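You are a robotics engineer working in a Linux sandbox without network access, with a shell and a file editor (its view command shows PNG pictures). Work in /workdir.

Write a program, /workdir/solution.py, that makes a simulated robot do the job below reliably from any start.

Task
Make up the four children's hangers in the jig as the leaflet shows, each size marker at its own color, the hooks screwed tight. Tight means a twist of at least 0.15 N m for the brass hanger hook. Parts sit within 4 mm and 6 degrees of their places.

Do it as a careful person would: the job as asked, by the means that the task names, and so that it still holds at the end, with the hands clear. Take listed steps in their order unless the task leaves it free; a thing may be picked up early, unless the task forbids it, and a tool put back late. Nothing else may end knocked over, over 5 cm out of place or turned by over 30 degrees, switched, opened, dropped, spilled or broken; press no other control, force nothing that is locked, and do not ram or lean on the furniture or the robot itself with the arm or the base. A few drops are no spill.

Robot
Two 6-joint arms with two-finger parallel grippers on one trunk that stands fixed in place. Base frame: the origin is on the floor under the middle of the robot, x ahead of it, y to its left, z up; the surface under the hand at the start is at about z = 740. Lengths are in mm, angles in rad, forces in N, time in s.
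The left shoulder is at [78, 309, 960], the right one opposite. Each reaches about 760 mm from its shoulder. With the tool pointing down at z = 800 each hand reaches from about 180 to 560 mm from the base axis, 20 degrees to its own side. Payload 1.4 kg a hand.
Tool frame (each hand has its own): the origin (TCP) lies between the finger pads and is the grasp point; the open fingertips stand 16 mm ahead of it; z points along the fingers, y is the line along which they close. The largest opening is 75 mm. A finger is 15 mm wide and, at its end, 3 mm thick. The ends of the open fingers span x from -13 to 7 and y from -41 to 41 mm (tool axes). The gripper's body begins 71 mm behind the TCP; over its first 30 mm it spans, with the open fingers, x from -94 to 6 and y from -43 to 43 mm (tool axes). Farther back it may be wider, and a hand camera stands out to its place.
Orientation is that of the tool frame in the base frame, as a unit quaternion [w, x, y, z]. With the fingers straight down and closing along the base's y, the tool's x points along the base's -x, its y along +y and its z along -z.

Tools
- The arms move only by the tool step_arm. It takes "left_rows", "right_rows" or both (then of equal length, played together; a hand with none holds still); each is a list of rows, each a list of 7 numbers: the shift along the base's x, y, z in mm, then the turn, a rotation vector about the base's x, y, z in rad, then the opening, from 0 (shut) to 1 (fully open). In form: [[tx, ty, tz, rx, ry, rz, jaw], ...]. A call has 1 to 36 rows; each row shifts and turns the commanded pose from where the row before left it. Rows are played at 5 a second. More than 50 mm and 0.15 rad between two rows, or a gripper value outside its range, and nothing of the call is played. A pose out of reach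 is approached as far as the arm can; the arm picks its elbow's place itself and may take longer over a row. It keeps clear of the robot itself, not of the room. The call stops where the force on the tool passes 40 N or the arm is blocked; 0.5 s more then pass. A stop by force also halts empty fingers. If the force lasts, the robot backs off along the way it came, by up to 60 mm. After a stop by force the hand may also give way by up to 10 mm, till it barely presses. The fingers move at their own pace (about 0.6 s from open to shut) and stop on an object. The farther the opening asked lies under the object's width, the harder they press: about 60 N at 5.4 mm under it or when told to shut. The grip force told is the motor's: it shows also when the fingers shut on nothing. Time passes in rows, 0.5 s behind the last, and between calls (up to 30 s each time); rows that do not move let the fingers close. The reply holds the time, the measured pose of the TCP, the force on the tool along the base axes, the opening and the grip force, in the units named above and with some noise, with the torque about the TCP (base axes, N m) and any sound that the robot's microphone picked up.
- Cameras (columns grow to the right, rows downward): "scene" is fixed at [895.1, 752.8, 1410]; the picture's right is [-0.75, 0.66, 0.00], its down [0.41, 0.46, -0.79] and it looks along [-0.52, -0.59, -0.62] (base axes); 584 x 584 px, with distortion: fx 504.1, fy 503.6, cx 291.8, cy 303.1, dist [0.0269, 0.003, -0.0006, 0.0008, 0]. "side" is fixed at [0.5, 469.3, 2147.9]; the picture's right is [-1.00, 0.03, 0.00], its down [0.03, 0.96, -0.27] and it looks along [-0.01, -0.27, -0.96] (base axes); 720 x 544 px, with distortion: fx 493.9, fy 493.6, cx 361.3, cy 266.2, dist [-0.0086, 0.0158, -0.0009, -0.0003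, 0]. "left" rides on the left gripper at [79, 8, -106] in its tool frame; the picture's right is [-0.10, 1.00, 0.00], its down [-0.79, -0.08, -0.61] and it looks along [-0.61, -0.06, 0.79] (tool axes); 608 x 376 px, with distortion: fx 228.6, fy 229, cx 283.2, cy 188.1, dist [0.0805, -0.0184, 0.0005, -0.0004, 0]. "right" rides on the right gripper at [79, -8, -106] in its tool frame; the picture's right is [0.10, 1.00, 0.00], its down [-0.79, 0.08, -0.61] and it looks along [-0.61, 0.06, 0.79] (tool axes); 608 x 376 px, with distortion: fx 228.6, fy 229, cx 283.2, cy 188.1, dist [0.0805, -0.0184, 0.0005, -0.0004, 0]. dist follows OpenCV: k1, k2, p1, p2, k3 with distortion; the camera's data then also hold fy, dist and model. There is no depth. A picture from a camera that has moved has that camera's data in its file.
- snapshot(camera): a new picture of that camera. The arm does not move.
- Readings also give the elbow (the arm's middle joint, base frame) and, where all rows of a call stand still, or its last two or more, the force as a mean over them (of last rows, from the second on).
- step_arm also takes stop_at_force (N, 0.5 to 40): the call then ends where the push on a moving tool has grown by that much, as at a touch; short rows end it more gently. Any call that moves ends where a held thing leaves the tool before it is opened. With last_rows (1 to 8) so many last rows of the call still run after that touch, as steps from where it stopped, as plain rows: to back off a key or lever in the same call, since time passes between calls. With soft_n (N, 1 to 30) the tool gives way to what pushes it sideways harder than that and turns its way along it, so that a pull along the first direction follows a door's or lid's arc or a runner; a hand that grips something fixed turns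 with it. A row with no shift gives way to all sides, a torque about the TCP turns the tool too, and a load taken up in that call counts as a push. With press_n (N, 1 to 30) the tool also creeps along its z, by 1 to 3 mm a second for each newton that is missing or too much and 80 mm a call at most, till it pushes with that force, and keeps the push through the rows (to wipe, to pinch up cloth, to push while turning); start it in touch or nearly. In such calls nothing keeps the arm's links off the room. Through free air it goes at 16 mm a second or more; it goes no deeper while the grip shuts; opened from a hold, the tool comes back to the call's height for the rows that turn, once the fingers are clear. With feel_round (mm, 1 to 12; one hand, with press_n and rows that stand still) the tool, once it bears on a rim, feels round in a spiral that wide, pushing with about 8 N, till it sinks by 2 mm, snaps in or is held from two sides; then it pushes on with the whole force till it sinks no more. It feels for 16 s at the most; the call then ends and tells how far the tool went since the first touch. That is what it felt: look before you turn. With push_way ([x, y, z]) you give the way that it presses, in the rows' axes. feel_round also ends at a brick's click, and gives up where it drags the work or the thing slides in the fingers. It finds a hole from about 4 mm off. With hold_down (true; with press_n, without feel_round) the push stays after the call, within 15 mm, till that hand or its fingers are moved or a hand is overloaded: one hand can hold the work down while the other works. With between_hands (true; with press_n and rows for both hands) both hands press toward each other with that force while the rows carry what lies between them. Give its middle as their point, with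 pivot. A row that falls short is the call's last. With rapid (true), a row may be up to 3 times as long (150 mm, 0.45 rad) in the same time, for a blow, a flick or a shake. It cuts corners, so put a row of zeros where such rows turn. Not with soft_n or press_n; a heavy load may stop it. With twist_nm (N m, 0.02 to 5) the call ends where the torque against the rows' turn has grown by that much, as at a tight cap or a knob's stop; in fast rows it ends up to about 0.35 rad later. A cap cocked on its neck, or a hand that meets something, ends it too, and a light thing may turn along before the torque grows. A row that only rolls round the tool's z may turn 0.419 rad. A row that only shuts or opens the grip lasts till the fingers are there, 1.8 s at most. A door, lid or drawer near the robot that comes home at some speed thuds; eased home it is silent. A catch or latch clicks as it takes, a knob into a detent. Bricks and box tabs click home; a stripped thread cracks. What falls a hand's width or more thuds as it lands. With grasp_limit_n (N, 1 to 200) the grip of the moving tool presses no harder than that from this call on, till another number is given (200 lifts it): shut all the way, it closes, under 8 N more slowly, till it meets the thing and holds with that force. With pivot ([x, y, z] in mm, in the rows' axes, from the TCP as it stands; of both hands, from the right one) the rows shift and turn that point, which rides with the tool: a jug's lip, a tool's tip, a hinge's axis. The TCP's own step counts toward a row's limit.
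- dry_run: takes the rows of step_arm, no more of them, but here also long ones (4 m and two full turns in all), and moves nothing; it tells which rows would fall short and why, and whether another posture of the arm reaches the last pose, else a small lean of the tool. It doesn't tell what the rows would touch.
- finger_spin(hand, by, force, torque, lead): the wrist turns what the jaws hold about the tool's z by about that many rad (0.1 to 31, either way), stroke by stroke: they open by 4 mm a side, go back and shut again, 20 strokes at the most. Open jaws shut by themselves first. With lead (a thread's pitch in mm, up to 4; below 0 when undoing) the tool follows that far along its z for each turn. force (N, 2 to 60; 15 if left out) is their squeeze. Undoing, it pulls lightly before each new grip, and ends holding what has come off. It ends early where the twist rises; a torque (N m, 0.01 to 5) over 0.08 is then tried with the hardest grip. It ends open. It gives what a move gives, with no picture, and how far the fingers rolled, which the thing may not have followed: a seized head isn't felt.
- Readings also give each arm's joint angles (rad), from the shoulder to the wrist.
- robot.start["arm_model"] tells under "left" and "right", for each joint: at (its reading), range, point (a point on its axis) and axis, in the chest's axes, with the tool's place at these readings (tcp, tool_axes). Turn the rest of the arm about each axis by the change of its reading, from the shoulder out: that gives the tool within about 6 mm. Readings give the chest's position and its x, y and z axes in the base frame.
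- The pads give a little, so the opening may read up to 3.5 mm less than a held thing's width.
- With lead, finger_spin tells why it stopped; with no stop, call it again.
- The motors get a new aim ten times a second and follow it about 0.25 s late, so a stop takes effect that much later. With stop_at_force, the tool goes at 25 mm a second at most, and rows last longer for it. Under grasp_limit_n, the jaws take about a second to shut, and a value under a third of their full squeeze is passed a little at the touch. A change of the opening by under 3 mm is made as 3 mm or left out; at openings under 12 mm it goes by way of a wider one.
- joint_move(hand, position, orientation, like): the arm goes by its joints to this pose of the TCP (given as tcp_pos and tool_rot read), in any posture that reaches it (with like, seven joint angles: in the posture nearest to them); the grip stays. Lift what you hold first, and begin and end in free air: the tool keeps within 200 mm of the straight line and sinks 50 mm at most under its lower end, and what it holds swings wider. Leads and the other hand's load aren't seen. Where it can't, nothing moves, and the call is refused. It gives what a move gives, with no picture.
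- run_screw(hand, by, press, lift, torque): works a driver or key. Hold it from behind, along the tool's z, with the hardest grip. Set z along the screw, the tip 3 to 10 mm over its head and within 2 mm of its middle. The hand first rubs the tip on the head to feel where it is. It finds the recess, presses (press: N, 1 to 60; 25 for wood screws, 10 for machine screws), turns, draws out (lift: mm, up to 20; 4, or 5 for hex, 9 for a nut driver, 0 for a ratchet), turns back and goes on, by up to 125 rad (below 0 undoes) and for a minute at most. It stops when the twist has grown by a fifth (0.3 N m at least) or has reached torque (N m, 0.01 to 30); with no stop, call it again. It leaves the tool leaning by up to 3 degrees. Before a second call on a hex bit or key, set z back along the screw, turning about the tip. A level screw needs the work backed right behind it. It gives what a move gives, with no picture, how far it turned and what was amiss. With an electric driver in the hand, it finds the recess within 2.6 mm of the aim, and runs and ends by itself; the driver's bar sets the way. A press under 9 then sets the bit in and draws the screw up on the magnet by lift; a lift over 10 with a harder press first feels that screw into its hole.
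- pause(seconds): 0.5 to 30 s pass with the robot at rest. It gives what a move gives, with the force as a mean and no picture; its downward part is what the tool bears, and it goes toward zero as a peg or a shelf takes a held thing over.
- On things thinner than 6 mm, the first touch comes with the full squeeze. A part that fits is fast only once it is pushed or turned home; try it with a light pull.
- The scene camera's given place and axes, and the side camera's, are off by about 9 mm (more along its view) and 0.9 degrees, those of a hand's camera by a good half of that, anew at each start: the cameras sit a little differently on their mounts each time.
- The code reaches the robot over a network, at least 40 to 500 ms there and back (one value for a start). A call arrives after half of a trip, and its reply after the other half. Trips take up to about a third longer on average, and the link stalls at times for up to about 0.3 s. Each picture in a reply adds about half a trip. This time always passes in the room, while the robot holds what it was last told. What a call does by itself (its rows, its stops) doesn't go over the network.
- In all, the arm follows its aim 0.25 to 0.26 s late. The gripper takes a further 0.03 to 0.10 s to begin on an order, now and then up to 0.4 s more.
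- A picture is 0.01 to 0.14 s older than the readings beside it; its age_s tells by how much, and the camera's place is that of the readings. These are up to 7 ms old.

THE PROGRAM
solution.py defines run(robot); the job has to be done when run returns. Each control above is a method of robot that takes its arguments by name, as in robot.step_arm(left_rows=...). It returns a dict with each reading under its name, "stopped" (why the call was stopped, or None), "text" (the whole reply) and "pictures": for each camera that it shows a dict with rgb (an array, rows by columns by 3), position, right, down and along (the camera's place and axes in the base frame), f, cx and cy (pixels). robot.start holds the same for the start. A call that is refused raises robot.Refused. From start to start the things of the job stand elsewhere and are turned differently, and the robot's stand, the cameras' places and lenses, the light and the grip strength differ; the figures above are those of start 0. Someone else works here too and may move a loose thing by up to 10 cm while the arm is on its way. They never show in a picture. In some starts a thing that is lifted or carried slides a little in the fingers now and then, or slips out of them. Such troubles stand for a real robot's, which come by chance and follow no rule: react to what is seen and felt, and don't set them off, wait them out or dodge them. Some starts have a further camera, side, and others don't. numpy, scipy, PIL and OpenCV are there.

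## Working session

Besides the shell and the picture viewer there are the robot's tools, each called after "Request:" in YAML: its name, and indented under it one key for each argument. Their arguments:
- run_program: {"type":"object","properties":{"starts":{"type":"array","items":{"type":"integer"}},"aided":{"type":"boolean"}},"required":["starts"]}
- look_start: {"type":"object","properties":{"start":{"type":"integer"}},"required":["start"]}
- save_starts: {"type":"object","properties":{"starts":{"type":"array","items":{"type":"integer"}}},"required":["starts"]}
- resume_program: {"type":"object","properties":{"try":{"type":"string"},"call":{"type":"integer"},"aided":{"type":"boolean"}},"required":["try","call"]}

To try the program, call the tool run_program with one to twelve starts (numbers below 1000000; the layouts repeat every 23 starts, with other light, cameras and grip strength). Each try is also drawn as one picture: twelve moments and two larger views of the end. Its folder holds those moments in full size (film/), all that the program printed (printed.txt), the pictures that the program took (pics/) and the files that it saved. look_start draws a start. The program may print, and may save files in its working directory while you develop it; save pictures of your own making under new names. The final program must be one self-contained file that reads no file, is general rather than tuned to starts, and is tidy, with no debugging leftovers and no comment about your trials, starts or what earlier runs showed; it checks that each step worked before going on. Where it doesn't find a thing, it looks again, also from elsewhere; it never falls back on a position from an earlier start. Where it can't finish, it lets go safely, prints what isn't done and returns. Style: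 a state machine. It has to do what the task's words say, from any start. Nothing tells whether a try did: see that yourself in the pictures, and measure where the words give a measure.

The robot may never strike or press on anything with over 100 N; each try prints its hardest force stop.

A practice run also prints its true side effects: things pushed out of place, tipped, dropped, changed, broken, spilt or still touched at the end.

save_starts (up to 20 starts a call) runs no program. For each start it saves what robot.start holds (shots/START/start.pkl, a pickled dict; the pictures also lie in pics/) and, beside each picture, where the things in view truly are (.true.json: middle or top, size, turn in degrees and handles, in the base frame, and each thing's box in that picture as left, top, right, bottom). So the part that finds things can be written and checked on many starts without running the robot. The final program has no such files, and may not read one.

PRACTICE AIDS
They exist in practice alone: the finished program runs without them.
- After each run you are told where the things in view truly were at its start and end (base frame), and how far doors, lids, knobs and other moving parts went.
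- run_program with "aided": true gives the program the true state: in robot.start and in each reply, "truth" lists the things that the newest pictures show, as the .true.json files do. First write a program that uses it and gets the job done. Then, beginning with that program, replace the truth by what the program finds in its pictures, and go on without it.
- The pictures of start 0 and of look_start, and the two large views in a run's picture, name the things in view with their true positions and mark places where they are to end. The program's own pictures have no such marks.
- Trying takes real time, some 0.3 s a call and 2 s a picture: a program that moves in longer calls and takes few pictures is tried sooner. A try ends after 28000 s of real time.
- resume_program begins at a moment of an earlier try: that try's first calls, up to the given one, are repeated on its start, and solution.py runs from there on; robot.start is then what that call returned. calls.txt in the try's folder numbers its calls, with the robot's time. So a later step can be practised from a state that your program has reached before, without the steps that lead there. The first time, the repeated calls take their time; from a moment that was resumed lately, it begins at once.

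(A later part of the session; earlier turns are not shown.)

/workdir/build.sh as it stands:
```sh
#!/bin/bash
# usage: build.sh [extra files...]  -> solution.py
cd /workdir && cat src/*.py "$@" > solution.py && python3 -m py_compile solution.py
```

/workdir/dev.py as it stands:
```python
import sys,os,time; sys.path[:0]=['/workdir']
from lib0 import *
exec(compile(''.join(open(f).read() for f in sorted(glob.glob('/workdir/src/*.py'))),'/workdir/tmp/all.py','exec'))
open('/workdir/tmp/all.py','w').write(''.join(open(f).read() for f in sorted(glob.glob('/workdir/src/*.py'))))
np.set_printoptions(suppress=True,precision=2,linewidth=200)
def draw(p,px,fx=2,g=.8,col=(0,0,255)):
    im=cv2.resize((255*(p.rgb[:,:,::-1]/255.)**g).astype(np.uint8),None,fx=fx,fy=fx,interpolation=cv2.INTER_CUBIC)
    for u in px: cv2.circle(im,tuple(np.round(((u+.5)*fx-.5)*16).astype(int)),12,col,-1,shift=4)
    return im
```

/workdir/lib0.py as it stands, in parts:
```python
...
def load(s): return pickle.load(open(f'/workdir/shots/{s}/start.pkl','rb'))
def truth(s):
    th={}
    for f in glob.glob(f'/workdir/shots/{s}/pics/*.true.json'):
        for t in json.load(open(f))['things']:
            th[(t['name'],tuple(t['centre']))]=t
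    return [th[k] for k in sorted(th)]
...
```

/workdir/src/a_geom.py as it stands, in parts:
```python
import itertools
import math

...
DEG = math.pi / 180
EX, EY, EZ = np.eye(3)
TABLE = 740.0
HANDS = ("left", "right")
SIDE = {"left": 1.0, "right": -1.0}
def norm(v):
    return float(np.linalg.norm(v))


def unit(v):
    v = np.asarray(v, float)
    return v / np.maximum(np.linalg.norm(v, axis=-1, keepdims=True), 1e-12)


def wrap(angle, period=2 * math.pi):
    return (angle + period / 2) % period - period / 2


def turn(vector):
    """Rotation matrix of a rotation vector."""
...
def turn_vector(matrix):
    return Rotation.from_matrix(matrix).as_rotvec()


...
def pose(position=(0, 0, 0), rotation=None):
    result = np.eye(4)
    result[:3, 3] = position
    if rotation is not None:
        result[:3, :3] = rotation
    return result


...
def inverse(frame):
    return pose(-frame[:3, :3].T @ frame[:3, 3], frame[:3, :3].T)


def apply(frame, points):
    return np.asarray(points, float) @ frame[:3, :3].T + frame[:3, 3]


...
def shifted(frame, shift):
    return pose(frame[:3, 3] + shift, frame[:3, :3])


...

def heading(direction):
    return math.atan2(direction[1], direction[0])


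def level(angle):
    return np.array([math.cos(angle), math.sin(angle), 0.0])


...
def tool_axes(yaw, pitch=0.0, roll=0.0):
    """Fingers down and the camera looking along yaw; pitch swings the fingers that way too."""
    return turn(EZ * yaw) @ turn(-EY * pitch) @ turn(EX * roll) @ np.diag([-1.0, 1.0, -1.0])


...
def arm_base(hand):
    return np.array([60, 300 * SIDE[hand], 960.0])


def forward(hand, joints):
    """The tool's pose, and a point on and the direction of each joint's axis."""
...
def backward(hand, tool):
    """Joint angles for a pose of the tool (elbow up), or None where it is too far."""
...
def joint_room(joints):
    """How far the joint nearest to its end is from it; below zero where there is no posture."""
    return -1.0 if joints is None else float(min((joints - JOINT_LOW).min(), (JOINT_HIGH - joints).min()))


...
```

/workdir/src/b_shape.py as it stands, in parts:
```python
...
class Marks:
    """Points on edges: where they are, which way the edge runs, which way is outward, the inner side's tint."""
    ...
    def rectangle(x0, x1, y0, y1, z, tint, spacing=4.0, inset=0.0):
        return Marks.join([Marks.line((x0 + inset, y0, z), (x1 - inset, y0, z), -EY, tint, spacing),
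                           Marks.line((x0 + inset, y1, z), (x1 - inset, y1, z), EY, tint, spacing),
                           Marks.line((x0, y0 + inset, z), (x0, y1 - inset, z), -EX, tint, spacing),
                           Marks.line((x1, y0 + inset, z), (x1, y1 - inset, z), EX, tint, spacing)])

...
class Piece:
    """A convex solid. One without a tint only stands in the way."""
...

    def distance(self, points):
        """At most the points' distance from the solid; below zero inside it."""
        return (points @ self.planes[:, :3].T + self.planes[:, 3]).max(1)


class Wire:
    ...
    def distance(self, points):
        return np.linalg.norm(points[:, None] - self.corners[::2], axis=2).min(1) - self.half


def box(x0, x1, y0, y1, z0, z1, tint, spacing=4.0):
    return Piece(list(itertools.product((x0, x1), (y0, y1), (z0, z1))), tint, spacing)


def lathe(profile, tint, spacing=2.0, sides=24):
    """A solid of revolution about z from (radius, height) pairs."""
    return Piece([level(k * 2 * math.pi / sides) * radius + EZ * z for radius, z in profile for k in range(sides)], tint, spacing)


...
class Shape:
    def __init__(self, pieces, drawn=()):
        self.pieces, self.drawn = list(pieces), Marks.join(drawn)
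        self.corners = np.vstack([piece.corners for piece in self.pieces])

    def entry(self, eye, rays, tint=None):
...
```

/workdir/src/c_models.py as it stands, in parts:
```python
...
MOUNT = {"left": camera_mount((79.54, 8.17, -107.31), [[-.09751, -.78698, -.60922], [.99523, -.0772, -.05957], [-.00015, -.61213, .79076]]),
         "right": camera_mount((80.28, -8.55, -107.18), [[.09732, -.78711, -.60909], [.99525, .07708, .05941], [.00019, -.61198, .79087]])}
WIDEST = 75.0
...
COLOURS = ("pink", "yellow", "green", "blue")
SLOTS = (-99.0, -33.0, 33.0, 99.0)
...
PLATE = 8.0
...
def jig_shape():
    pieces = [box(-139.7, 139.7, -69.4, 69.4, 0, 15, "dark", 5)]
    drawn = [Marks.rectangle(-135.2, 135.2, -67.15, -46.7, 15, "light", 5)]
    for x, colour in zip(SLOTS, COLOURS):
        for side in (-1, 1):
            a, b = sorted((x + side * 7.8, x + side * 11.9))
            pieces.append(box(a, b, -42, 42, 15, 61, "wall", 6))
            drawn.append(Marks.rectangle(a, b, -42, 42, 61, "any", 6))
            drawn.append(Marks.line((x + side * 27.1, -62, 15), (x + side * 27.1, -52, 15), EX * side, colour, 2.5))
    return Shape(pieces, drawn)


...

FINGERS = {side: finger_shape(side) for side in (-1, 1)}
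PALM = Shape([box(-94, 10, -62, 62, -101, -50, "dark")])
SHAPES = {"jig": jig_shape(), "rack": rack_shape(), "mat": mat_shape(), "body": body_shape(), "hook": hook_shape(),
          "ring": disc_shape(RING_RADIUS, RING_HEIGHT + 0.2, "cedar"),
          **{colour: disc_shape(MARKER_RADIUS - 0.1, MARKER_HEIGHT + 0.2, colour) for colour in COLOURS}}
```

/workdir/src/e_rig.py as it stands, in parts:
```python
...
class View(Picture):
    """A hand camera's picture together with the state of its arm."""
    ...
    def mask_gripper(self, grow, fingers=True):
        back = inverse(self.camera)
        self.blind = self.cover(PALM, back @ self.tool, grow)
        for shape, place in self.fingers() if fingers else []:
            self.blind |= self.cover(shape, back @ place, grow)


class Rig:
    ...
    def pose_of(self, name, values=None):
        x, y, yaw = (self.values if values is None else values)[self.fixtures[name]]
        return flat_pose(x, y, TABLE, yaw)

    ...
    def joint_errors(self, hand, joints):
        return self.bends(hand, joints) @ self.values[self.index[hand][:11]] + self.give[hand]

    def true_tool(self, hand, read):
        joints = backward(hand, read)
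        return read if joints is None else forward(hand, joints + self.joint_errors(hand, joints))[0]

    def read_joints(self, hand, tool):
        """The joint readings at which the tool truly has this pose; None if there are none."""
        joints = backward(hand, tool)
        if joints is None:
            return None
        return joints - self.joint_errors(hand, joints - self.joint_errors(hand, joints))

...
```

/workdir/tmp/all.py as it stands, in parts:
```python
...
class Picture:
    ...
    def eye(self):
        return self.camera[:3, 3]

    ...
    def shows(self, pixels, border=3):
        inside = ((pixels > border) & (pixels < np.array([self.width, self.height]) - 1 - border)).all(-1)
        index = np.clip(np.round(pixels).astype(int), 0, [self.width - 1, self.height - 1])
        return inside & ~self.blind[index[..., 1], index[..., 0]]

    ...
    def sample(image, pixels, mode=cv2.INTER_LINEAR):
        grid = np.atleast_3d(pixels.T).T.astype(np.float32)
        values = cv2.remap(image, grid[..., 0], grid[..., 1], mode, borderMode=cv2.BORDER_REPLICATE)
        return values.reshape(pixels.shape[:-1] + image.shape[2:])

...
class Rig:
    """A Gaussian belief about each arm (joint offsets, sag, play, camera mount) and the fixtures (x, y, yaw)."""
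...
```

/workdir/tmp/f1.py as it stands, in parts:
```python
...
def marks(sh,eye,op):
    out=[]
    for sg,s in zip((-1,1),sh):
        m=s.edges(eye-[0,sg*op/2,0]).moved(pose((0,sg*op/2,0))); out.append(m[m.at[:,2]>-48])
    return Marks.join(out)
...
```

```bash
cd /workdir && python3 - <<'EOF'
s=open('src/b_shape.py').read()
s=s.replace('''        self.corners = np.vstack([piece.corners for piece in self.pieces])
''','''        points = np.vstack([part for piece in self.pieces for part in (piece.corners, piece.marks.at)])
        self.low, self.high = points.min(0), points.max(0)
        grain = np.clip(norm(self.high - self.low) / 25, 2.0, 9.0)
        self.points = points[np.unique(np.round(points / grain), axis=0, return_index=True)[1]]
''')
s=s.replace('''    def distance(self, points):
        return np.min([piece.distance(points) for piece in self.pieces], 0)
''','''    def distance(self, points, enough):
        """How near the nearest of these points comes; anything over `enough` is told as that."""
        points = points[((points > self.low - enough) & (points < self.high + enough)).all(1)]
        return min([enough] + [piece.distance(points).min() for piece in self.pieces]) if len(points) else enough
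''')
s+='''

def gap(these, those, enough=15.0):
    """The least distance between two lists of (shape, pose), up to `enough`."""
    for a, at in these:
        middle, radius = apply(at, (a.low + a.high) / 2), norm(a.high - a.low) / 2
        for b, bt in those:
            if norm(apply(bt, (b.low + b.high) / 2) - middle) < radius + norm(b.high - b.low) / 2 + enough:
                relative = inverse(bt) @ at
                enough = b.distance(apply(relative, a.points), enough)
                enough = a.distance(apply(inverse(relative), b.points), enough)
    return enough


def lowest(solids):
    return min((shape.points @ frame[2, :3]).min() + frame[2, 3] for shape, frame in solids)
'''
open('src/b_shape.py','w').write(s)
s=open('src/c_models.py').read()
s=s.replace("for x, colour in zip(SLOTS, COLOURS):","for x in SLOTS:").replace("EX * side, colour, 2.5","EX * side, \"dark\", 2.5")
s=s.replace('''FINGERS = {''','''def solid_finger(side):
    sections = [(16, 4, -5, 3), (11, 7.5, -10, 3.2), (0, 7.5, -19, 6.2), (-28, 8, -45, 12), (-52, 8, -66, 26), (-71, 8, -66, 26)]
    rings = [[(x, y * side, z) for x in (front, back) for y in (0, outer)] for z, front, back, outer in sections]
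    return Shape([Piece(a + b, None) for a, b in zip(rings, rings[1:])])


def solid_hand(hand):
    """The gripper's body, the wrist, and the camera on its bracket."""
    camera = apply(MOUNT[hand], box(-23, 23, -23, 23, -24, 3, None).corners)
    wrist = lathe([(40, -240), (40, -101)], None, 12, 10).corners + (-44, 0, 0)
    return Shape([box(-94, 8, -45, 45, -101, -62, None), Piece(wrist, None), Piece(camera, None), box(-10, 80, -20, 20, -145, -115, None)])


def hand_solids(hand, tool, opening):
    return [(SOLID_FINGERS[side], tool @ pose(EY * side * opening / 2)) for side in (-1, 1)] + [(SOLID_HANDS[hand], tool)]


SOLID_FINGERS = {side: solid_finger(side) for side in (-1, 1)}
SOLID_HANDS = {hand: solid_hand(hand) for hand in HANDS}
FINGERS = {''')
open('src/c_models.py','w').write(s)
s=open('src/a_geom.py').read()
s=s.replace('''def heading(''','''def blend(a, b, share):
    """The pose this share of the straight way from a to b."""
    return pose(a[:3, 3] + share * (b[:3, 3] - a[:3, 3]), turn(share * turn_vector(b[:3, :3] @ a[:3, :3].T)) @ a[:3, :3])


def apart(a, b):
    """The distance and the angle between two poses."""
    return norm(a[:3, 3] - b[:3, 3]), norm(turn_vector(b[:3, :3] @ a[:3, :3].T))


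def heading(''')
s=s.replace("import itertools\n","import copy\nimport itertools\n")
open('src/a_geom.py','w').write(s)
EOF
cat > src/f_arm.py <<'EOF'


# ======================================================================================
# Moving an arm
# ======================================================================================

class Setback(Exception):
    """A step did not work out; the state machine looks again and takes it up anew."""


class Arm:
    """One arm. Poses given to it are true poses in the room; it corrects for the arm's errors."""

    def __init__(self, robot, hand, world):
        self.robot, self.hand, self.world, self.rig = robot, hand, world, world.rig
        self.note(robot.start)
        self.command, self.jaw, self.limit = self.read, self.opening, None
        self.held, self.hold = None, np.eye(4)
        world.arms[hand] = self

    def note(self, reply):
        w, x, y, z = reply[self.hand + "_tool_rot"]
        self.read = pose(reply[self.hand + "_tcp_pos"], Rotation.from_quat([x, y, z, w]).as_matrix())
        self.force = np.array(reply[self.hand + "_ft_force"], float)
        self.moment = np.array(reply[self.hand + "_moment"], float)
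        self.opening = float(reply[self.hand + "_opening"])

    @property
    def tool(self):
        return self.rig.true_tool(self.hand, self.read)

    @property
    def aim(self):
        """The true pose that the arm is told to take; against a touch it lies beyond the tool."""
        return self.rig.true_tool(self.hand, self.command)

    def room(self, tool):
        return joint_room(self.rig.read_joints(self.hand, tool))

    def solids(self, tool=None, opening=None):
        tool = self.tool if tool is None else tool
        solids = hand_solids(self.hand, tool, self.opening if opening is None else opening)
        return solids + ([(self.held.shape, tool @ self.hold)] if self.held else [])

    def as_read(self, tool):
        joints = self.rig.read_joints(self.hand, tool)
        if joint_room(joints) < 0:
            raise Setback("a pose is out of reach")
        return forward(self.hand, joints)[0]

    def send(self, goals, jaws=None, **options):
        """Play one row for each goal (a pose as the arm reads it). Tells whether the call was stopped."""
        jaws = [self.jaw] * len(goals) if jaws is None else jaws
        for first in range(0, len(goals), 36):
            rows, before = [], self.command
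            for goal, jaw in zip(goals[first:first + 36], jaws[first:first + 36]):
                step = np.r_[goal[:3, 3] - before[:3, 3], turn_vector(goal[:3, :3] @ before[:3, :3].T)]
                rows.append([*map(float, step.round(5)), float(np.clip(jaw / WIDEST, 0, 1))])
                before, self.jaw = goal, jaw
            reply = self.robot.step_arm(**{self.hand + "_rows": rows}, **options)
            self.note(reply)
            self.command = before
            if reply["stopped"] or "as far as the arm can" in reply["text"]:
                self.command = self.read
                return reply["stopped"] or "fell short"
        return None

    def follow(self, waypoints, pace=30.0, spin=0.13, rest=0, **options):
        """Go straight from one pose (as read) to the next."""
        goals = [self.command]
        for point in waypoints:
            start, (length, angle) = goals[-1], apart(goals[-1], point)
            count = max(1, math.ceil(max(length / pace, angle / spin) - 1e-6))
            goals += [blend(start, point, (k + 1) / count) for k in range(count)]
        return self.send(goals[1:] + goals[-1:] * rest, **options)

    def line(self, tool, pace=15.0, **options):
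        """Go straight to a pose."""
        start, (length, angle) = self.aim, apart(self.aim, tool)
        count = max(1, int(max(length / 40, angle / 0.25)))
        return self.follow([self.as_read(blend(start, tool, (k + 1) / count)) for k in range(count)], pace, **options)

    def push(self, shift, pace=5.0, **options):
        """Shift the aim, keeping whatever pressure there is."""
        return self.follow([shifted(self.command, shift)], pace, **options)

    def settle(self, tool, tolerance=0.5):
        """In free air, correct until the readings say that the tool is there."""
        goal = self.as_read(tool)
        for _ in range(4):
            length, angle = apart(self.read, goal)
            if length < tolerance and angle < 0.6 * DEG * max(1.0, tolerance):
                break
            turned = goal[:3, :3] @ self.read[:3, :3].T @ self.command[:3, :3]
            self.follow([pose(self.command[:3, 3] + goal[:3, 3] - self.read[:3, 3], turned)], 10.0, rest=1)

    def jaws(self, opening):
        if abs(opening - self.jaw) > 0.5:
            self.send([self.command] * 3, [opening] * 3)

    def shut(self, force):
        self.send([self.command] * 5, [0.0] * 5, grasp_limit_n=force)

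    def look(self):
        return View(self.robot.snapshot(camera=self.hand)["pictures"][self.hand], self.hand, self.opening)

    def clearance(self, tool, obstacles, opening=None, enough=15.0):
        solids = self.solids(tool, opening)
        return gap(solids, obstacles, min(enough, lowest(solids) - TABLE))

    def sweep(self, a, b):
        """Joint angles on the way from one posture to another."""
        count = max(1, math.ceil(np.abs(b - a).max() / 0.07))
        return [a + (b - a) * (k + 1) / count for k in range(count)]

    def raised(self, tool, height):
        """A posture above this pose, drawn in toward the arm's base as far as reach demands."""
        inward = unit((arm_base(self.hand) - tool[:3, 3]) * (1, 1, 0))
        for back in range(0, 260, 10):
            joints = self.rig.read_joints(self.hand, shifted(tool, EZ * height + inward * back))
            if joint_room(joints) > 0.02:
                return joints
        return None

    def route(self, tool):
        """Postures that lead to the pose with room to spare, over things where need be; None if there is no way."""
        obstacles = self.world.obstacles(self)
        start, end = backward(self.hand, self.command), self.rig.read_joints(self.hand, tool)
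        if start is None or joint_room(end) < 0:
            return None
        here = self.aim
        first, last = self.clearance(here, obstacles), self.clearance(tool, obstacles)
        floor = max(here[2, 3], tool[2, 3])
        for height in (None, 0, 30, 60, 100, 140, 190):
            stops = [] if height is None else [self.raised(p, floor + height - p[2, 3]) for p in (here, tool)]
            if any(stop is None for stop in stops):
                continue
            stops = [start] + stops + [end]
            way = [joints for a, b in zip(stops, stops[1:]) for joints in self.sweep(a, b)]
            for joints in way:
                at = forward(self.hand, joints + self.rig.joint_errors(self.hand, joints))[0]
                wanted = min(12.0, first - 1 + 0.15 * apart(at, here)[0], last - 1 + 0.15 * apart(at, tool)[0])
                if self.clearance(at, obstacles, enough=max(wanted, 1.0)) < wanted:
                    break
            else:
                return way
        return None

    def travel(self, tool):
        """Go to a pose through free air."""
        way = self.route(tool)
        if way is None:
            raise Setback("no free way for the %s hand" % self.hand)
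        poses = [forward(self.hand, joints)[0] for joints in way]
        if self.follow(poses, 40.0, rest=1):
            raise Setback("the %s hand was stopped on its way" % self.hand)
        if apart(self.read, self.command)[0] > 4:
            self.settle(tool, 2.0)

    def facing(self, target, distance, yaw, pitch=0.0, roll=0.0):
        """The pose from which the camera has the target in the free middle of its picture."""
        axes = tool_axes(yaw, pitch, roll)
        sight = unit((-0.38, -0.06 * SIDE[self.hand], 0.92))
        return pose(target - axes @ (sight * distance + MOUNT[self.hand][:3, 3]), axes)

    def bearing(self, point):
        return heading(point - arm_base(self.hand))
EOF
cat > src/g_world.py <<'EOF'


# ======================================================================================
# What is known of the work place
# ======================================================================================

class Part:
    def __init__(self, kind, frame):
        self.kind, self.shape, self.pose = kind, SHAPES[kind], frame

    @property
    def at(self):
        return self.pose[:3, 3]


class World:
    def __init__(self):
        self.rig = Rig()
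        self.arms = {}
        self.parts = []
        self.unknown = [(Shape([box(150, 900, -700, 900, 0, 125, None, 60)]), pose(EZ * TABLE))]

    def fixture(self, name):
        return self.rig.pose_of(name)

    def lying(self):
        held = [arm.held for arm in self.arms.values()]
        return [part for part in self.parts if part not in held]

    def obstacles(self, arm, but=()):
        solids = [(SHAPES[name], self.fixture(name)) for name in self.rig.fixtures if name not in but]
        solids += [(part.shape, part.pose) for part in self.lying() if part not in but]
        return self.unknown + solids + [solid for other in self.arms.values() if other is not arm and other not in but for solid in other.solids()]

    def screens(self):
        return [(part.shape, part.pose) for part in self.lying() if part.kind == "body"]


def ground_map(view, z, xs, ys):
    """The picture's log colours laid out on a level at height z, and where it shows that level."""
    points = np.stack(np.broadcast_arrays(xs[:, None], ys[None, :], float(z)), -1)
    local = apply(inverse(view.camera), points)
    pixels = view.pixels(local)
    return view.sample(np.log(view.smooth + 8), pixels), view.shows(pixels) & (local[..., 2] > 20)


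def scan_plate(view, name, count):
    """Likely places (merit, x, y, yaw) of a fixture's plate in a picture."""
    step, shape = 4.0, SHAPES[name]
    xs, ys = np.arange(80, 880, step), np.arange(-560, 860, step)
    colours, shown = ground_map(view, TABLE + PLATE, xs, ys)
    green = cv2.blur(colours @ np.float32([-0.5, 1, -0.5]), (3, 3))
    dark = -cv2.blur(colours.mean(2), (3, 3))
    layers = np.stack([green / 0.12, dark / 0.6] if name != "jig" else [dark / 0.6, (dark - 5 * green) / 0.6])
    rim = Marks.rectangle(shape.low[0], shape.high[0], shape.low[1], shape.high[1], 0, "any", 24)
    edge, found = 48, []
    size = len(xs) - 2 * edge, len(ys) - 2 * edge
    for yaw in np.arange(0, 180, 5) * DEG:
        merit = np.zeros(size, np.float32)
        for at, out in zip(rim.at, rim.out):
            probes = [np.round((turn(EZ * yaw) @ (at + out * k))[:2] / step).astype(int) + edge for k in (-10, 10)]
            inner, outer = (np.s_[..., i:i + size[0], j:j + size[1]] for i, j in probes)
            merit += np.clip((layers[inner] - layers[outer]).min(0), -0.3, 1) * (shown[inner] & shown[outer])
        i, j = np.unravel_index(merit.argmax(), size)
        found.append((merit[i, j] / len(rim), xs[i + edge], ys[j + edge], wrap(yaw, math.pi)))
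    best = []
    for place in sorted(found, reverse=True):
        if all(math.dist(place[1:3], other[1:3]) > 40 or abs(wrap(place[3] - other[3], math.pi)) > 15 * DEG for other in best):
            best.append(place)
    return best[:count]
EOF
cat > exp/rec.py <<'EOF'


import pickle, time, traceback
class Rec:
    def __init__(s,robot): s.r=robot; s.start=robot.start; s.Refused=robot.Refused; s.log=[dict(robot.start,call='start',kw={})]; s.tag=''; s.truth=robot.start.get('truth')
    def __getattr__(s,name):
        def f(**kw):
            o=getattr(s.r,name)(**kw); s.log.append(dict(o,call=name,kw=kw,tag=s.tag)); s.last=o
            if 'truth' in o: s.truth=o['truth']
            return o
        return f
    def save(s,extra=None): pickle.dump(s.log,open('log.pkl','wb'))
np.set_printoptions(suppress=True,precision=2,linewidth=200)
EOF
cat > exp/e5.py <<'EOF'
def run(robot):
    robot=Rec(robot); w=World(); A={h:Arm(robot,h,w) for h in HANDS}
    try:
        for h in HANDS:
            a=A[h]; robot.tag='first'
            for y in {'left':(520,380,230),'right':(-200,-60,60)}[h]:
                t=np.array([440,y,TABLE]); p=a.facing(t,380,0,-3*DEG); print(h,p[:3,3],a.room(p))
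                a.travel(p); a.look()
                if a.jaw>1: a.shut(20); a.look()
            robot.tag='tour'
            for y,yaw,pitch,roll in {'left':[(480,70,0,0),(480,30,20,20),(400,-20,-12,-15),(200,-70,5,-10),(60,-45,25,0),(200,-10,-12,18),(200,60,5,0),(300,0,30,0)],'right':[(120,75,10,0),(100,40,25,15),(-60,25,-12,-18),(-100,75,0,0),(-100,0,25,0),(-200,-20,-10,18),(-150,-70,5,0),(-80,-40,20,-15)]}[h]:
                t=np.array([450,y,TABLE])
                for d in(300,320,340,370,400):
                    p=a.facing(t,d,yaw*DEG,pitch*DEG,roll*DEG)
                    if a.room(p)>.03 and a.clearance(p,w.obstacles(a))>5: break
                else: print('skip',h,y,yaw); continue
                a.travel(p); a.look()
            a.travel(pose((230,{'left':480,'right':-280}[h],1000),tool_axes(0)))
    except Exception: traceback.print_exc()
    finally: robot.save()
EOF
cat > tmp/t2.py <<'EOF'
import sys; sys.path.insert(0,'/workdir')
from dev import *
for s in range(23):
    d=load(s); T=truth(s); J=[t for t in T if 'jig' in t['name']][0]; B=np.mean([t['centre'] for t in T if 'body' in t['name']],0); t0=time.time()
    v={h:View(d['pictures'][h],h,75.) for h in HANDS}
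    for x in v.values(): x.mask_gripper(10)
    f=lambda c:np.array(c)/[1,1,1,DEG]
    print(s,J['centre'][:2],J['yaw'],f(scan_plate(v['left'],'jig',1)[0]),B[:2].round(),f(scan_plate(v['left'],'rack',1)[0]),f(scan_plate(v['right'],'mat',1)[0]),round(time.time()-t0,1))
EOF
python3 tmp/t2.py; ./build.sh exp/rec.py exp/e5.py
```

```text
0 [508.0, 170.0] -90.0 [  0.48 480.   168.   -90.  ] [520. 425.] [  0.42 508.   420.     0.  ] [   0.24  516.   -128.     10.  ] 0.4
1 [485.0, 210.0] -12.0 [  0.48 500.   532.    20.  ] [479. 454.] [  0.41 492.   460.    10.  ] [  0.32 564.   560.   -80.  ] 0.4
2 [462.0, 193.0] -9.0 [  0.49 440.   176.   -20.  ] [424. 402.] [  0.5 420.  396.   -5. ] [   0.34  452.   -184.     -5.  ] 0.4
3 [479.0, 205.0] -92.0 [  0.45 496.   224.    85.  ] [474. 527.] [  0.42 492.   544.     0.  ] [  0.3 520.  556.    0. ] 0.4
4 [549.0, 104.0] 4.0 [  0.39 468.    28.   -85.  ] [519. 463.] [  0.4 512.  448.   -5. ] [   0.38  516.   -144.     -5.  ] 0.4
5 [417.0, 151.0] 149.0 [  0.68 392.   172.   -35.  ] [482. 419.] [  0.41 476.   416.   -10.  ] [   0.22  432.   -232.      0.  ] 0.4
6 [508.0, 220.0] -90.0 [  0.43 496.   244.   -85.  ] [540. 493.] [  0.22 524.   504.    10.  ] [  0.18 624.   540.   -80.  ] 0.4
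7 [536.0, 284.0] -122.0 [  0.46 504.   288.    55.  ] [513. 563.] [  0.38 508.   552.   -10.  ] [  0.31 508.   -56.    -5.  ] 0.4
8 [419.0, 209.0] 10.0 [  0.46 404.   148.   -70.  ] [508. 464.] [  0.27 532.   -84.   -70.  ] [  0.36 448.   -92.    10.  ] 0.4
9 [437.0, 138.0] 13.0 [  0.52 444.   144.    20.  ] [441. 449.] [  0.42 432.   452.    25.  ] [   0.4  428.  -156.    -5. ] 0.4
10 [411.0, 248.0] 161.0 [  0.55 348.   332.    70.  ] [426. 480.] [  0.33 416.   476.     5.  ] [  0.42 444.   -88.     0.  ] 0.4
11 [505.0, 204.0] 180.0 [  0.45 416.   248.   -90.  ] [469. 384.] [  0.45 448.   380.     5.  ] [   0.27  476.   -188.      5.  ] 0.4
12 [404.0, 251.0] 168.0 [  0.54 384.   248.   -10.  ] [431. 544.] [  0.39 396.   540.     0.  ] [  0.28 444.   568.   -85.  ] 0.4
13 [409.0, 217.0] 12.0 [  0.57 420.   228.    10.  ] [462. 532.] [  0.48 432.   -56.   -90.  ] [  0.51 432.   -56.     0.  ] 0.4
14 [458.0, 270.0] -90.0 [  0.54 444.   288.   -90.  ] [428. 562.] [  0.41 428.   572.    10.  ] [  0.5 436.  -56.    0. ] 0.4
15 [502.0, 230.0] -31.0 [  0.45 496.   224.   -30.  ] [427. 485.] [   0.41  440.   -100.    -90.  ] [  0.41 428.   -96.     0.  ] 0.4
16 [451.0, 169.0] -5.0 [  0.42 448.   176.    -5.  ] [535. 427.] [   0.34  460.   -184.     75.  ] [   0.45  488.   -176.     -5.  ] 0.4
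17 [431.0, 217.0] -144.0 [  0.64 424.   232.    40.  ] [434. 503.] [  0.54 416.   508.    -5.  ] [  0.47 404.   -64.     5.  ] 0.4
18 [453.0, 272.0] 95.0 [  0.76 432.   272.   -85.  ] [438. 545.] [  0.41 404.   532.   -10.  ] [  0.53 408.   -52.     5.  ] 0.4
19 [449.0, 236.0] 139.0 [  0.59 440.   256.   -40.  ] [450. 516.] [  0.5 436.  532.  -10. ] [  0.38 444.   -80.     0.  ] 0.4
20 [437.0, 157.0] 177.0 [  0.65 412.   160.     0.  ] [452. 454.] [  0.49 424.   456.    25.  ] [   0.35  440.   -100.     -5.  ] 0.4
21 [340.0, 250.0] 179.0 [  0.53 368.   224.     5.  ] [404. 510.] [  0.43 400.   508.    15.  ] [  0.32 424.   -32.     0.  ] 0.4
22 [426.0, 206.0] -177.0 [  0.65 428.   228.     5.  ] [462. 558.] [  0.49 464.   568.   -20.  ] [  0.31 436.   -52.     5.  ] 0.4
```

Request:
run_program:
  starts: [0,1,3,4,7,9,11,16]

```text
start 0: the program ran to its end; ended at 0 s after 0 calls; force stops 0; side effects: none; picture: runs/008_start0/film.png
truly, at the start (base frame, mm): hanger jig middle [508.0, 170.0, 771.0], turned -90.0 degrees; hanger body middle [519.0, 485.0, 795.0], turned 1.0 degrees; cedar ring middle [484.0, -132.0, 752.0], turned -72.0 degrees; pink size marker middle [499.0, -183.0, 756.0], turned -113.0 degrees; hanger body middle [520.0, 445.0, 795.0], turned 1.0 degrees; cedar ring middle [523.0, -62.0, 752.0], turned -166.0 degrees; yellow size marker middle [520.0, 7.0, 750.0], turned -175.0 degrees; hanger body middle [521.0, 405.0, 795.0], turned 1.0 degrees; cedar ring middle [442.0, -68.0, 752.0], turned 45.0 degrees; green size marker middle [548.0, -274.0, 756.0], turned 159.0 degrees; hanger body middle [521.0, 365.0, 795.0], turned 1.0 degrees; cedar ring middle [603.0, -285.0, 749.0], turned -7.0 degrees; blue size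 marker middle [380.0, -73.0, 748.0], turned 124.0 degrees; brass hanger hook middle [575.0, -41.0, 788.0], turned 7.0 degrees; brass hanger hook middle [583.0, -106.0, 788.0], turned 7.0 degrees; brass hanger hook middle [556.0, -176.0, 753.0], turned -174.0 degrees
truly, at the end (base frame, mm): hanger jig middle [508.0, 170.0, 771.0], turned -90.0 degrees; hanger body middle [519.0, 485.0, 795.0], turned 1.0 degrees; cedar ring middle [484.0, -132.0, 752.0], turned -72.0 degrees; pink size marker middle [499.0, -183.0, 756.0], turned -113.0 degrees; hanger body middle [520.0, 445.0, 795.0], turned 1.0 degrees; cedar ring middle [523.0, -62.0, 752.0], turned -166.0 degrees; yellow size marker middle [520.0, 7.0, 750.0], turned -175.0 degrees; hanger body middle [521.0, 405.0, 795.0], turned 1.0 degrees; cedar ring middle [442.0, -68.0, 752.0], turned 45.0 degrees; green size marker middle [548.0, -274.0, 756.0], turned 159.0 degrees; hanger body middle [521.0, 365.0, 795.0], turned 1.0 degrees; cedar ring middle [603.0, -285.0, 749.0], turned -7.0 degrees; blue size marker middle [380.0, -73.0, 748.0], turned 124.0 degrees; brass hanger hook middle [575.0, -41.0, 788.0], turned 7.0 degrees; brass hanger hook middle [583.0, -106.0, 788.0], turned 7.0 degrees; brass hanger hook middle [556.0, -176.0, 753.0], turned -174.0 degrees
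left [387.56 534.69 986.36] -0.17386737329651814
Traceback (most recent call last):
  File "solution.py", line 1054, in run
    a.travel(p); a.look()
    ~~~~~~~~^^^
  File "solution.py", line 949, in travel
    raise Setback("no free way for the %s hand" % self.hand)
<run_path>.Setback: no free way for the left hand

start 1: the program ran to its end; ended at 0 s after 0 calls; force stops 0; side effects: none; picture: runs/008_start1/film.png
truly, at the start (base frame, mm): hanger jig middle [485.0, 210.0, 771.0], turned -12.0 degrees; hanger body middle [470.0, 513.0, 795.0], turned 8.0 degrees; cedar ring middle [518.0, -59.0, 752.0], turned 42.0 degrees; pink size marker middle [491.0, -189.0, 756.0], turned -36.0 degrees; hanger body middle [476.0, 474.0, 795.0], turned 8.0 degrees; cedar ring middle [390.0, -18.0, 752.0], turned 176.0 degrees; yellow size marker middle [510.0, 0.0, 752.0], turned -166.0 degrees; hanger body middle [482.0, 434.0, 795.0], turned 8.0 degrees; cedar ring middle [547.0, -282.0, 752.0], turned -24.0 degrees; green size marker middle [505.0, -230.0, 756.0], turned 99.0 degrees; hanger body middle [488.0, 394.0, 795.0], turned 8.0 degrees; cedar ring middle [384.0, -185.0, 750.0], turned -158.0 degrees; blue size marker middle [506.0, -141.0, 756.0], turned 16.0 degrees; brass hanger hook middle [759.0, -62.0, 745.0], turned 70.0 degrees; brass hanger hook middle [630.0, -58.0, 749.0], turned -69.0 degrees; brass hanger hook middle [544.0, -205.0, 753.0], turned 91.0 degrees
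truly, at the end (base frame, mm): hanger jig middle [485.0, 210.0, 771.0], turned -12.0 degrees; hanger body middle [470.0, 513.0, 795.0], turned 8.0 degrees; cedar ring middle [518.0, -59.0, 752.0], turned 42.0 degrees; pink size marker middle [491.0, -189.0, 756.0], turned -36.0 degrees; hanger body middle [476.0, 474.0, 795.0], turned 8.0 degrees; cedar ring middle [390.0, -18.0, 752.0], turned 176.0 degrees; yellow size marker middle [510.0, 0.0, 752.0], turned -166.0 degrees; hanger body middle [482.0, 434.0, 795.0], turned 8.0 degrees; cedar ring middle [547.0, -282.0, 752.0], turned -24.0 degrees; green size marker middle [505.0, -230.0, 756.0], turned 99.0 degrees; hanger body middle [488.0, 394.0, 795.0], turned 8.0 degrees; cedar ring middle [384.0, -185.0, 750.0], turned -158.0 degrees; blue size marker middle [506.0, -141.0, 756.0], turned 16.0 degrees; brass hanger hook middle [759.0, -62.0, 745.0], turned 70.0 degrees; brass hanger hook middle [630.0, -58.0, 749.0], turned -69.0 degrees; brass hanger hook middle [544.0, -205.0, 753.0], turned 91.0 degrees
left [387.56 534.69 986.36] -0.17386737329651814
Traceback (most recent call last):
  File "solution.py", line 1054, in run
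    a.travel(p); a.look()
    ~~~~~~~~^^^
  File "solution.py", line 949, in travel
    raise Setback("no free way for the %s hand" % self.hand)
<run_path>.Setback: no free way for the left hand

start 3: the program ran to its end; ended at 0 s after 0 calls; force stops 0; side effects: none; picture: runs/008_start3/film.png
truly, at the start (base frame, mm): hanger jig middle [479.0, 205.0, 771.0], turned -92.0 degrees; hanger body middle [475.0, 587.0, 795.0], turned -1.0 degrees; cedar ring middle [544.0, -243.0, 749.0], turned 180.0 degrees; pink size marker middle [529.0, -180.0, 756.0], turned -38.0 degrees; hanger body middle [474.0, 547.0, 795.0], turned -1.0 degrees; cedar ring middle [476.0, -126.0, 752.0], turned 34.0 degrees; yellow size marker middle [449.0, 8.0, 756.0], turned -102.0 degrees; hanger body middle [473.0, 507.0, 795.0], turned -1.0 degrees; cedar ring middle [381.0, -129.0, 749.0], turned -149.0 degrees; green size marker middle [466.0, -215.0, 756.0], turned -146.0 degrees; hanger body middle [473.0, 467.0, 795.0], turned -1.0 degrees; cedar ring middle [387.0, -221.0, 751.0], turned -111.0 degrees; blue size marker middle [525.0, -39.0, 756.0], turned 99.0 degrees; brass hanger hook middle [591.0, 12.0, 751.0], turned 145.0 degrees; brass hanger hook middle [587.0, -48.0, 752.0], turned 54.0 degrees; brass hanger hook middle [607.0, -132.0, 750.0], turned 101.0 degrees
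truly, at the end (base frame, mm): hanger jig middle [479.0, 205.0, 771.0], turned -92.0 degrees; hanger body middle [475.0, 587.0, 795.0], turned -1.0 degrees; cedar ring middle [544.0, -243.0, 749.0], turned 180.0 degrees; pink size marker middle [529.0, -180.0, 756.0], turned -38.0 degrees; hanger body middle [474.0, 547.0, 795.0], turned -1.0 degrees; cedar ring middle [476.0, -126.0, 752.0], turned 34.0 degrees; yellow size marker middle [449.0, 8.0, 756.0], turned -102.0 degrees; hanger body middle [473.0, 507.0, 795.0], turned -1.0 degrees; cedar ring middle [381.0, -129.0, 749.0], turned -149.0 degrees; green size marker middle [466.0, -215.0, 756.0], turned -146.0 degrees; hanger body middle [473.0, 467.0, 795.0], turned -1.0 degrees; cedar ring middle [387.0, -221.0, 751.0], turned -111.0 degrees; blue size marker middle [525.0, -39.0, 756.0], turned 99.0 degrees; brass hanger hook middle [591.0, 12.0, 751.0], turned 145.0 degrees; brass hanger hook middle [587.0, -48.0, 752.0], turned 54.0 degrees; brass hanger hook middle [607.0, -132.0, 750.0], turned 101.0 degrees
left [387.56 534.69 986.36] -0.17386737329651814
Traceback (most recent call last):
  File "solution.py", line 1054, in run
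    a.travel(p); a.look()
    ~~~~~~~~^^^
  File "solution.py", line 949, in travel
    raise Setback("no free way for the %s hand" % self.hand)
<run_path>.Setback: no free way for the left hand

start 4: the program ran to its end; ended at 0 s after 0 calls; force stops 0; side effects: none; picture: runs/008_start4/film.png
truly, at the start (base frame, mm): hanger jig middle [549.0, 104.0, 771.0], turned 4.0 degrees; hanger body middle [520.0, 523.0, 795.0], turned -1.0 degrees; cedar ring middle [468.0, -24.0, 752.0], turned 57.0 degrees; pink size marker middle [423.0, -179.0, 756.0], turned 23.0 degrees; hanger body middle [520.0, 483.0, 795.0], turned -1.0 degrees; cedar ring middle [559.0, -166.0, 752.0], turned 13.0 degrees; yellow size marker middle [517.0, -53.0, 756.0], turned -92.0 degrees; hanger body middle [519.0, 443.0, 795.0], turned -1.0 degrees; cedar ring middle [401.0, -127.0, 750.0], turned -59.0 degrees; green size marker middle [499.0, -280.0, 756.0], turned 150.0 degrees; hanger body middle [518.0, 403.0, 795.0], turned -1.0 degrees; cedar ring middle [442.0, -249.0, 752.0], turned 88.0 degrees; blue size marker middle [457.0, -131.0, 756.0], turned -44.0 degrees; brass hanger hook middle [638.0, -46.0, 748.0], turned -139.0 degrees; brass hanger hook middle [617.0, -155.0, 751.0], turned 38.0 degrees; brass hanger hook middle [588.0, -220.0, 753.0], turned -99.0 degrees
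truly, at the end (base frame, mm): hanger jig middle [549.0, 104.0, 771.0], turned 4.0 degrees; hanger body middle [520.0, 523.0, 795.0], turned -1.0 degrees; cedar ring middle [468.0, -24.0, 752.0], turned 57.0 degrees; pink size marker middle [423.0, -179.0, 756.0], turned 23.0 degrees; hanger body middle [520.0, 483.0, 795.0], turned -1.0 degrees; cedar ring middle [559.0, -166.0, 752.0], turned 13.0 degrees; yellow size marker middle [517.0, -53.0, 756.0], turned -92.0 degrees; hanger body middle [519.0, 443.0, 795.0], turned -1.0 degrees; cedar ring middle [401.0, -127.0, 750.0], turned -59.0 degrees; green size marker middle [499.0, -280.0, 756.0], turned 150.0 degrees; hanger body middle [518.0, 403.0, 795.0], turned -1.0 degrees; cedar ring middle [442.0, -249.0, 752.0], turned 88.0 degrees; blue size marker middle [457.0, -131.0, 756.0], turned -44.0 degrees; brass hanger hook middle [638.0, -46.0, 748.0], turned -139.0 degrees; brass hanger hook middle [617.0, -155.0, 751.0], turned 38.0 degrees; brass hanger hook middle [588.0, -220.0, 753.0], turned -99.0 degrees
left [387.56 534.69 986.36] -0.17386737329651814
Traceback (most recent call last):
  File "solution.py", line 1054, in run
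    a.travel(p); a.look()
    ~~~~~~~~^^^
  File "solution.py", line 949, in travel
    raise Setback("no free way for the %s hand" % self.hand)
<run_path>.Setback: no free way for the left hand

start 7: the program ran to its end; ended at 0 s after 0 calls; force stops 0; side effects: none; picture: runs/008_start7/film.png
truly, at the start (base frame, mm): hanger jig middle [536.0, 284.0, 771.0], turned -122.0 degrees; hanger body middle [520.0, 623.0, 795.0], turned -7.0 degrees; cedar ring middle [379.0, -33.0, 749.0], turned -174.0 degrees; pink size marker middle [517.0, -92.0, 756.0], turned 44.0 degrees; hanger body middle [516.0, 583.0, 795.0], turned -7.0 degrees; cedar ring middle [428.0, 63.0, 752.0], turned -31.0 degrees; yellow size marker middle [506.0, 77.0, 756.0], turned 7.0 degrees; hanger body middle [511.0, 543.0, 795.0], turned -7.0 degrees; cedar ring middle [461.0, -69.0, 752.0], turned 12.0 degrees; green size marker middle [498.0, -144.0, 756.0], turned -90.0 degrees; hanger body middle [506.0, 504.0, 795.0], turned -7.0 degrees; cedar ring middle [389.0, -144.0, 751.0], turned 102.0 degrees; blue size marker middle [472.0, -17.0, 756.0], turned 169.0 degrees; brass hanger hook middle [740.0, -17.0, 745.0], turned -154.0 degrees; brass hanger hook middle [581.0, -24.0, 752.0], turned 89.0 degrees; brass hanger hook middle [571.0, -95.0, 753.0], turned -175.0 degrees
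truly, at the end (base frame, mm): hanger jig middle [536.0, 284.0, 771.0], turned -122.0 degrees; hanger body middle [520.0, 623.0, 795.0], turned -7.0 degrees; cedar ring middle [379.0, -33.0, 749.0], turned -174.0 degrees; pink size marker middle [517.0, -92.0, 756.0], turned 44.0 degrees; hanger body middle [516.0, 583.0, 795.0], turned -7.0 degrees; cedar ring middle [428.0, 63.0, 752.0], turned -31.0 degrees; yellow size marker middle [506.0, 77.0, 756.0], turned 7.0 degrees; hanger body middle [511.0, 543.0, 795.0], turned -7.0 degrees; cedar ring middle [461.0, -69.0, 752.0], turned 12.0 degrees; green size marker middle [498.0, -144.0, 756.0], turned -90.0 degrees; hanger body middle [506.0, 504.0, 795.0], turned -7.0 degrees; cedar ring middle [389.0, -144.0, 751.0], turned 102.0 degrees; blue size marker middle [472.0, -17.0, 756.0], turned 169.0 degrees; brass hanger hook middle [740.0, -17.0, 745.0], turned -154.0 degrees; brass hanger hook middle [581.0, -24.0, 752.0], turned 89.0 degrees; brass hanger hook middle [571.0, -95.0, 753.0], turned -175.0 degrees
left [387.56 534.69 986.36] -0.17386737329651814
Traceback (most recent call last):
  File "solution.py", line 1054, in run
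    a.travel(p); a.look()
    ~~~~~~~~^^^
  File "solution.py", line 949, in travel
    raise Setback("no free way for the %s hand" % self.hand)
<run_path>.Setback: no free way for the left hand

start 9: the program ran to its end; ended at 0 s after 0 calls; force stops 0; side effects: none; picture: runs/008_start9/film.png
truly, at the start (base frame, mm): hanger jig middle [437.0, 138.0, 771.0], turned 13.0 degrees; hanger body middle [416.0, 504.0, 795.0], turned 24.0 degrees; cedar ring middle [390.0, -11.0, 752.0], turned 99.0 degrees; pink size marker middle [448.0, -178.0, 756.0], turned -90.0 degrees; hanger body middle [433.0, 467.0, 795.0], turned 24.0 degrees; cedar ring middle [380.0, -112.0, 752.0], turned 90.0 degrees; yellow size marker middle [448.0, -46.0, 756.0], turned -90.0 degrees; hanger body middle [449.0, 431.0, 795.0], turned 24.0 degrees; cedar ring middle [377.0, -216.0, 752.0], turned -156.0 degrees; green size marker middle [472.0, -249.0, 756.0], turned 163.0 degrees; hanger body middle [466.0, 394.0, 795.0], turned 24.0 degrees; cedar ring middle [402.0, -279.0, 752.0], turned -65.0 degrees; blue size marker middle [450.0, -129.0, 756.0], turned -28.0 degrees; brass hanger hook middle [680.0, -114.0, 745.0], turned -116.0 degrees; brass hanger hook middle [579.0, -158.0, 748.0], turned 138.0 degrees; brass hanger hook middle [518.0, -178.0, 788.0], turned 0.0 degrees
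truly, at the end (base frame, mm): hanger jig middle [437.0, 138.0, 771.0], turned 13.0 degrees; hanger body middle [416.0, 504.0, 795.0], turned 24.0 degrees; cedar ring middle [390.0, -11.0, 752.0], turned 99.0 degrees; pink size marker middle [448.0, -178.0, 756.0], turned -90.0 degrees; hanger body middle [433.0, 467.0, 795.0], turned 24.0 degrees; cedar ring middle [380.0, -112.0, 752.0], turned 90.0 degrees; yellow size marker middle [448.0, -46.0, 756.0], turned -90.0 degrees; hanger body middle [449.0, 431.0, 795.0], turned 24.0 degrees; cedar ring middle [377.0, -216.0, 752.0], turned -156.0 degrees; green size marker middle [472.0, -249.0, 756.0], turned 163.0 degrees; hanger body middle [466.0, 394.0, 795.0], turned 24.0 degrees; cedar ring middle [402.0, -279.0, 752.0], turned -65.0 degrees; blue size marker middle [450.0, -129.0, 756.0], turned -28.0 degrees; brass hanger hook middle [680.0, -114.0, 745.0], turned -116.0 degrees; brass hanger hook middle [579.0, -158.0, 748.0], turned 138.0 degrees; brass hanger hook middle [518.0, -178.0, 788.0], turned 0.0 degrees
left [387.56 534.69 986.36] -0.17386737329651814
Traceback (most recent call last):
  File "solution.py", line 1054, in run
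    a.travel(p); a.look()
    ~~~~~~~~^^^
  File "solution.py", line 949, in travel
    raise Setback("no free way for the %s hand" % self.hand)
<run_path>.Setback: no free way for the left hand

start 11: the program ran to its end; ended at 0 s after 0 calls; force stops 0; side effects: none; picture: runs/008_start11/film.png
truly, at the start (base frame, mm): hanger jig middle [505.0, 204.0, 771.0], turned 180.0 degrees; hanger body middle [466.0, 444.0, 795.0], turned 3.0 degrees; cedar ring middle [412.0, -85.0, 752.0], turned -49.0 degrees; pink size marker middle [498.0, -228.0, 756.0], turned -90.0 degrees; hanger body middle [468.0, 404.0, 795.0], turned 3.0 degrees; cedar ring middle [471.0, -151.0, 752.0], turned 4.0 degrees; yellow size marker middle [524.0, -63.0, 756.0], turned -116.0 degrees; hanger body middle [470.0, 364.0, 795.0], turned 3.0 degrees; cedar ring middle [430.0, -228.0, 752.0], turned 90.0 degrees; green size marker middle [498.0, -294.0, 756.0], turned -90.0 degrees; hanger body middle [472.0, 324.0, 795.0], turned 3.0 degrees; cedar ring middle [419.0, -288.0, 752.0], turned 23.0 degrees; blue size marker middle [383.0, -143.0, 752.0], turned 29.0 degrees; brass hanger hook middle [595.0, -119.0, 752.0], turned 150.0 degrees; brass hanger hook middle [568.0, -162.0, 788.0], turned 0.0 degrees; brass hanger hook middle [556.0, -246.0, 753.0], turned -14.0 degrees
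truly, at the end (base frame, mm): hanger jig middle [505.0, 204.0, 771.0], turned 180.0 degrees; hanger body middle [466.0, 444.0, 795.0], turned 3.0 degrees; cedar ring middle [412.0, -85.0, 752.0], turned -49.0 degrees; pink size marker middle [498.0, -228.0, 756.0], turned -90.0 degrees; hanger body middle [468.0, 404.0, 795.0], turned 3.0 degrees; cedar ring middle [471.0, -151.0, 752.0], turned 4.0 degrees; yellow size marker middle [524.0, -63.0, 756.0], turned -116.0 degrees; hanger body middle [470.0, 364.0, 795.0], turned 3.0 degrees; cedar ring middle [430.0, -228.0, 752.0], turned 90.0 degrees; green size marker middle [498.0, -294.0, 756.0], turned -90.0 degrees; hanger body middle [472.0, 324.0, 795.0], turned 3.0 degrees; cedar ring middle [419.0, -288.0, 752.0], turned 23.0 degrees; blue size marker middle [383.0, -143.0, 752.0], turned 29.0 degrees; brass hanger hook middle [595.0, -119.0, 752.0], turned 150.0 degrees; brass hanger hook middle [568.0, -162.0, 788.0], turned 0.0 degrees; brass hanger hook middle [556.0, -246.0, 753.0], turned -14.0 degrees
left [387.56 534.69 986.36] -0.17386737329651814
Traceback (most recent call last):
  File "solution.py", line 1054, in run
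    a.travel(p); a.look()
    ~~~~~~~~^^^
  File "solution.py", line 949, in travel
    raise Setback("no free way for the %s hand" % self.hand)
<run_path>.Setback: no free way for the left hand

start 16: the program ran to its end; ended at 0 s after 0 calls; force stops 0; side effects: none; picture: runs/008_start16/film.png
truly, at the start (base frame, mm): hanger jig middle [451.0, 169.0, 771.0], turned -5.0 degrees; hanger body middle [528.0, 487.0, 795.0], turned 7.0 degrees; cedar ring middle [552.0, -73.0, 752.0], turned -120.0 degrees; pink size marker middle [489.0, -213.0, 756.0], turned -102.0 degrees; hanger body middle [533.0, 447.0, 795.0], turned 7.0 degrees; cedar ring middle [436.0, -134.0, 752.0], turned 78.0 degrees; yellow size marker middle [496.0, -73.0, 756.0], turned -171.0 degrees; hanger body middle [537.0, 407.0, 795.0], turned 7.0 degrees; cedar ring middle [422.0, -199.0, 752.0], turned 78.0 degrees; green size marker middle [476.0, -291.0, 756.0], turned 153.0 degrees; hanger body middle [542.0, 367.0, 795.0], turned 7.0 degrees; cedar ring middle [616.0, -341.0, 744.0], turned 147.0 degrees; blue size marker middle [523.0, -130.0, 756.0], turned -174.0 degrees; brass hanger hook middle [613.0, -128.0, 750.0], turned 103.0 degrees; brass hanger hook middle [592.0, -195.0, 753.0], turned 179.0 degrees; brass hanger hook middle [575.0, -249.0, 750.0], turned -137.0 degrees
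truly, at the end (base frame, mm): hanger jig middle [451.0, 169.0, 771.0], turned -5.0 degrees; hanger body middle [528.0, 487.0, 795.0], turned 7.0 degrees; cedar ring middle [552.0, -73.0, 752.0], turned -120.0 degrees; pink size marker middle [489.0, -213.0, 756.0], turned -102.0 degrees; hanger body middle [533.0, 447.0, 795.0], turned 7.0 degrees; cedar ring middle [436.0, -134.0, 752.0], turned 78.0 degrees; yellow size marker middle [496.0, -73.0, 756.0], turned -171.0 degrees; hanger body middle [537.0, 407.0, 795.0], turned 7.0 degrees; cedar ring middle [422.0, -199.0, 752.0], turned 78.0 degrees; green size marker middle [476.0, -291.0, 756.0], turned 153.0 degrees; hanger body middle [542.0, 367.0, 795.0], turned 7.0 degrees; cedar ring middle [616.0, -341.0, 744.0], turned 147.0 degrees; blue size marker middle [523.0, -130.0, 756.0], turned -174.0 degrees; brass hanger hook middle [613.0, -128.0, 750.0], turned 103.0 degrees; brass hanger hook middle [592.0, -195.0, 753.0], turned 179.0 degrees; brass hanger hook middle [575.0, -249.0, 750.0], turned -137.0 degrees
left [387.56 534.69 986.36] -0.17386737329651814
Traceback (most recent call last):
  File "solution.py", line 1054, in run
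    a.travel(p); a.look()
    ~~~~~~~~^^^
  File "solution.py", line 949, in travel
    raise Setback("no free way for the %s hand" % self.hand)
<run_path>.Setback: no free way for the left hand
```

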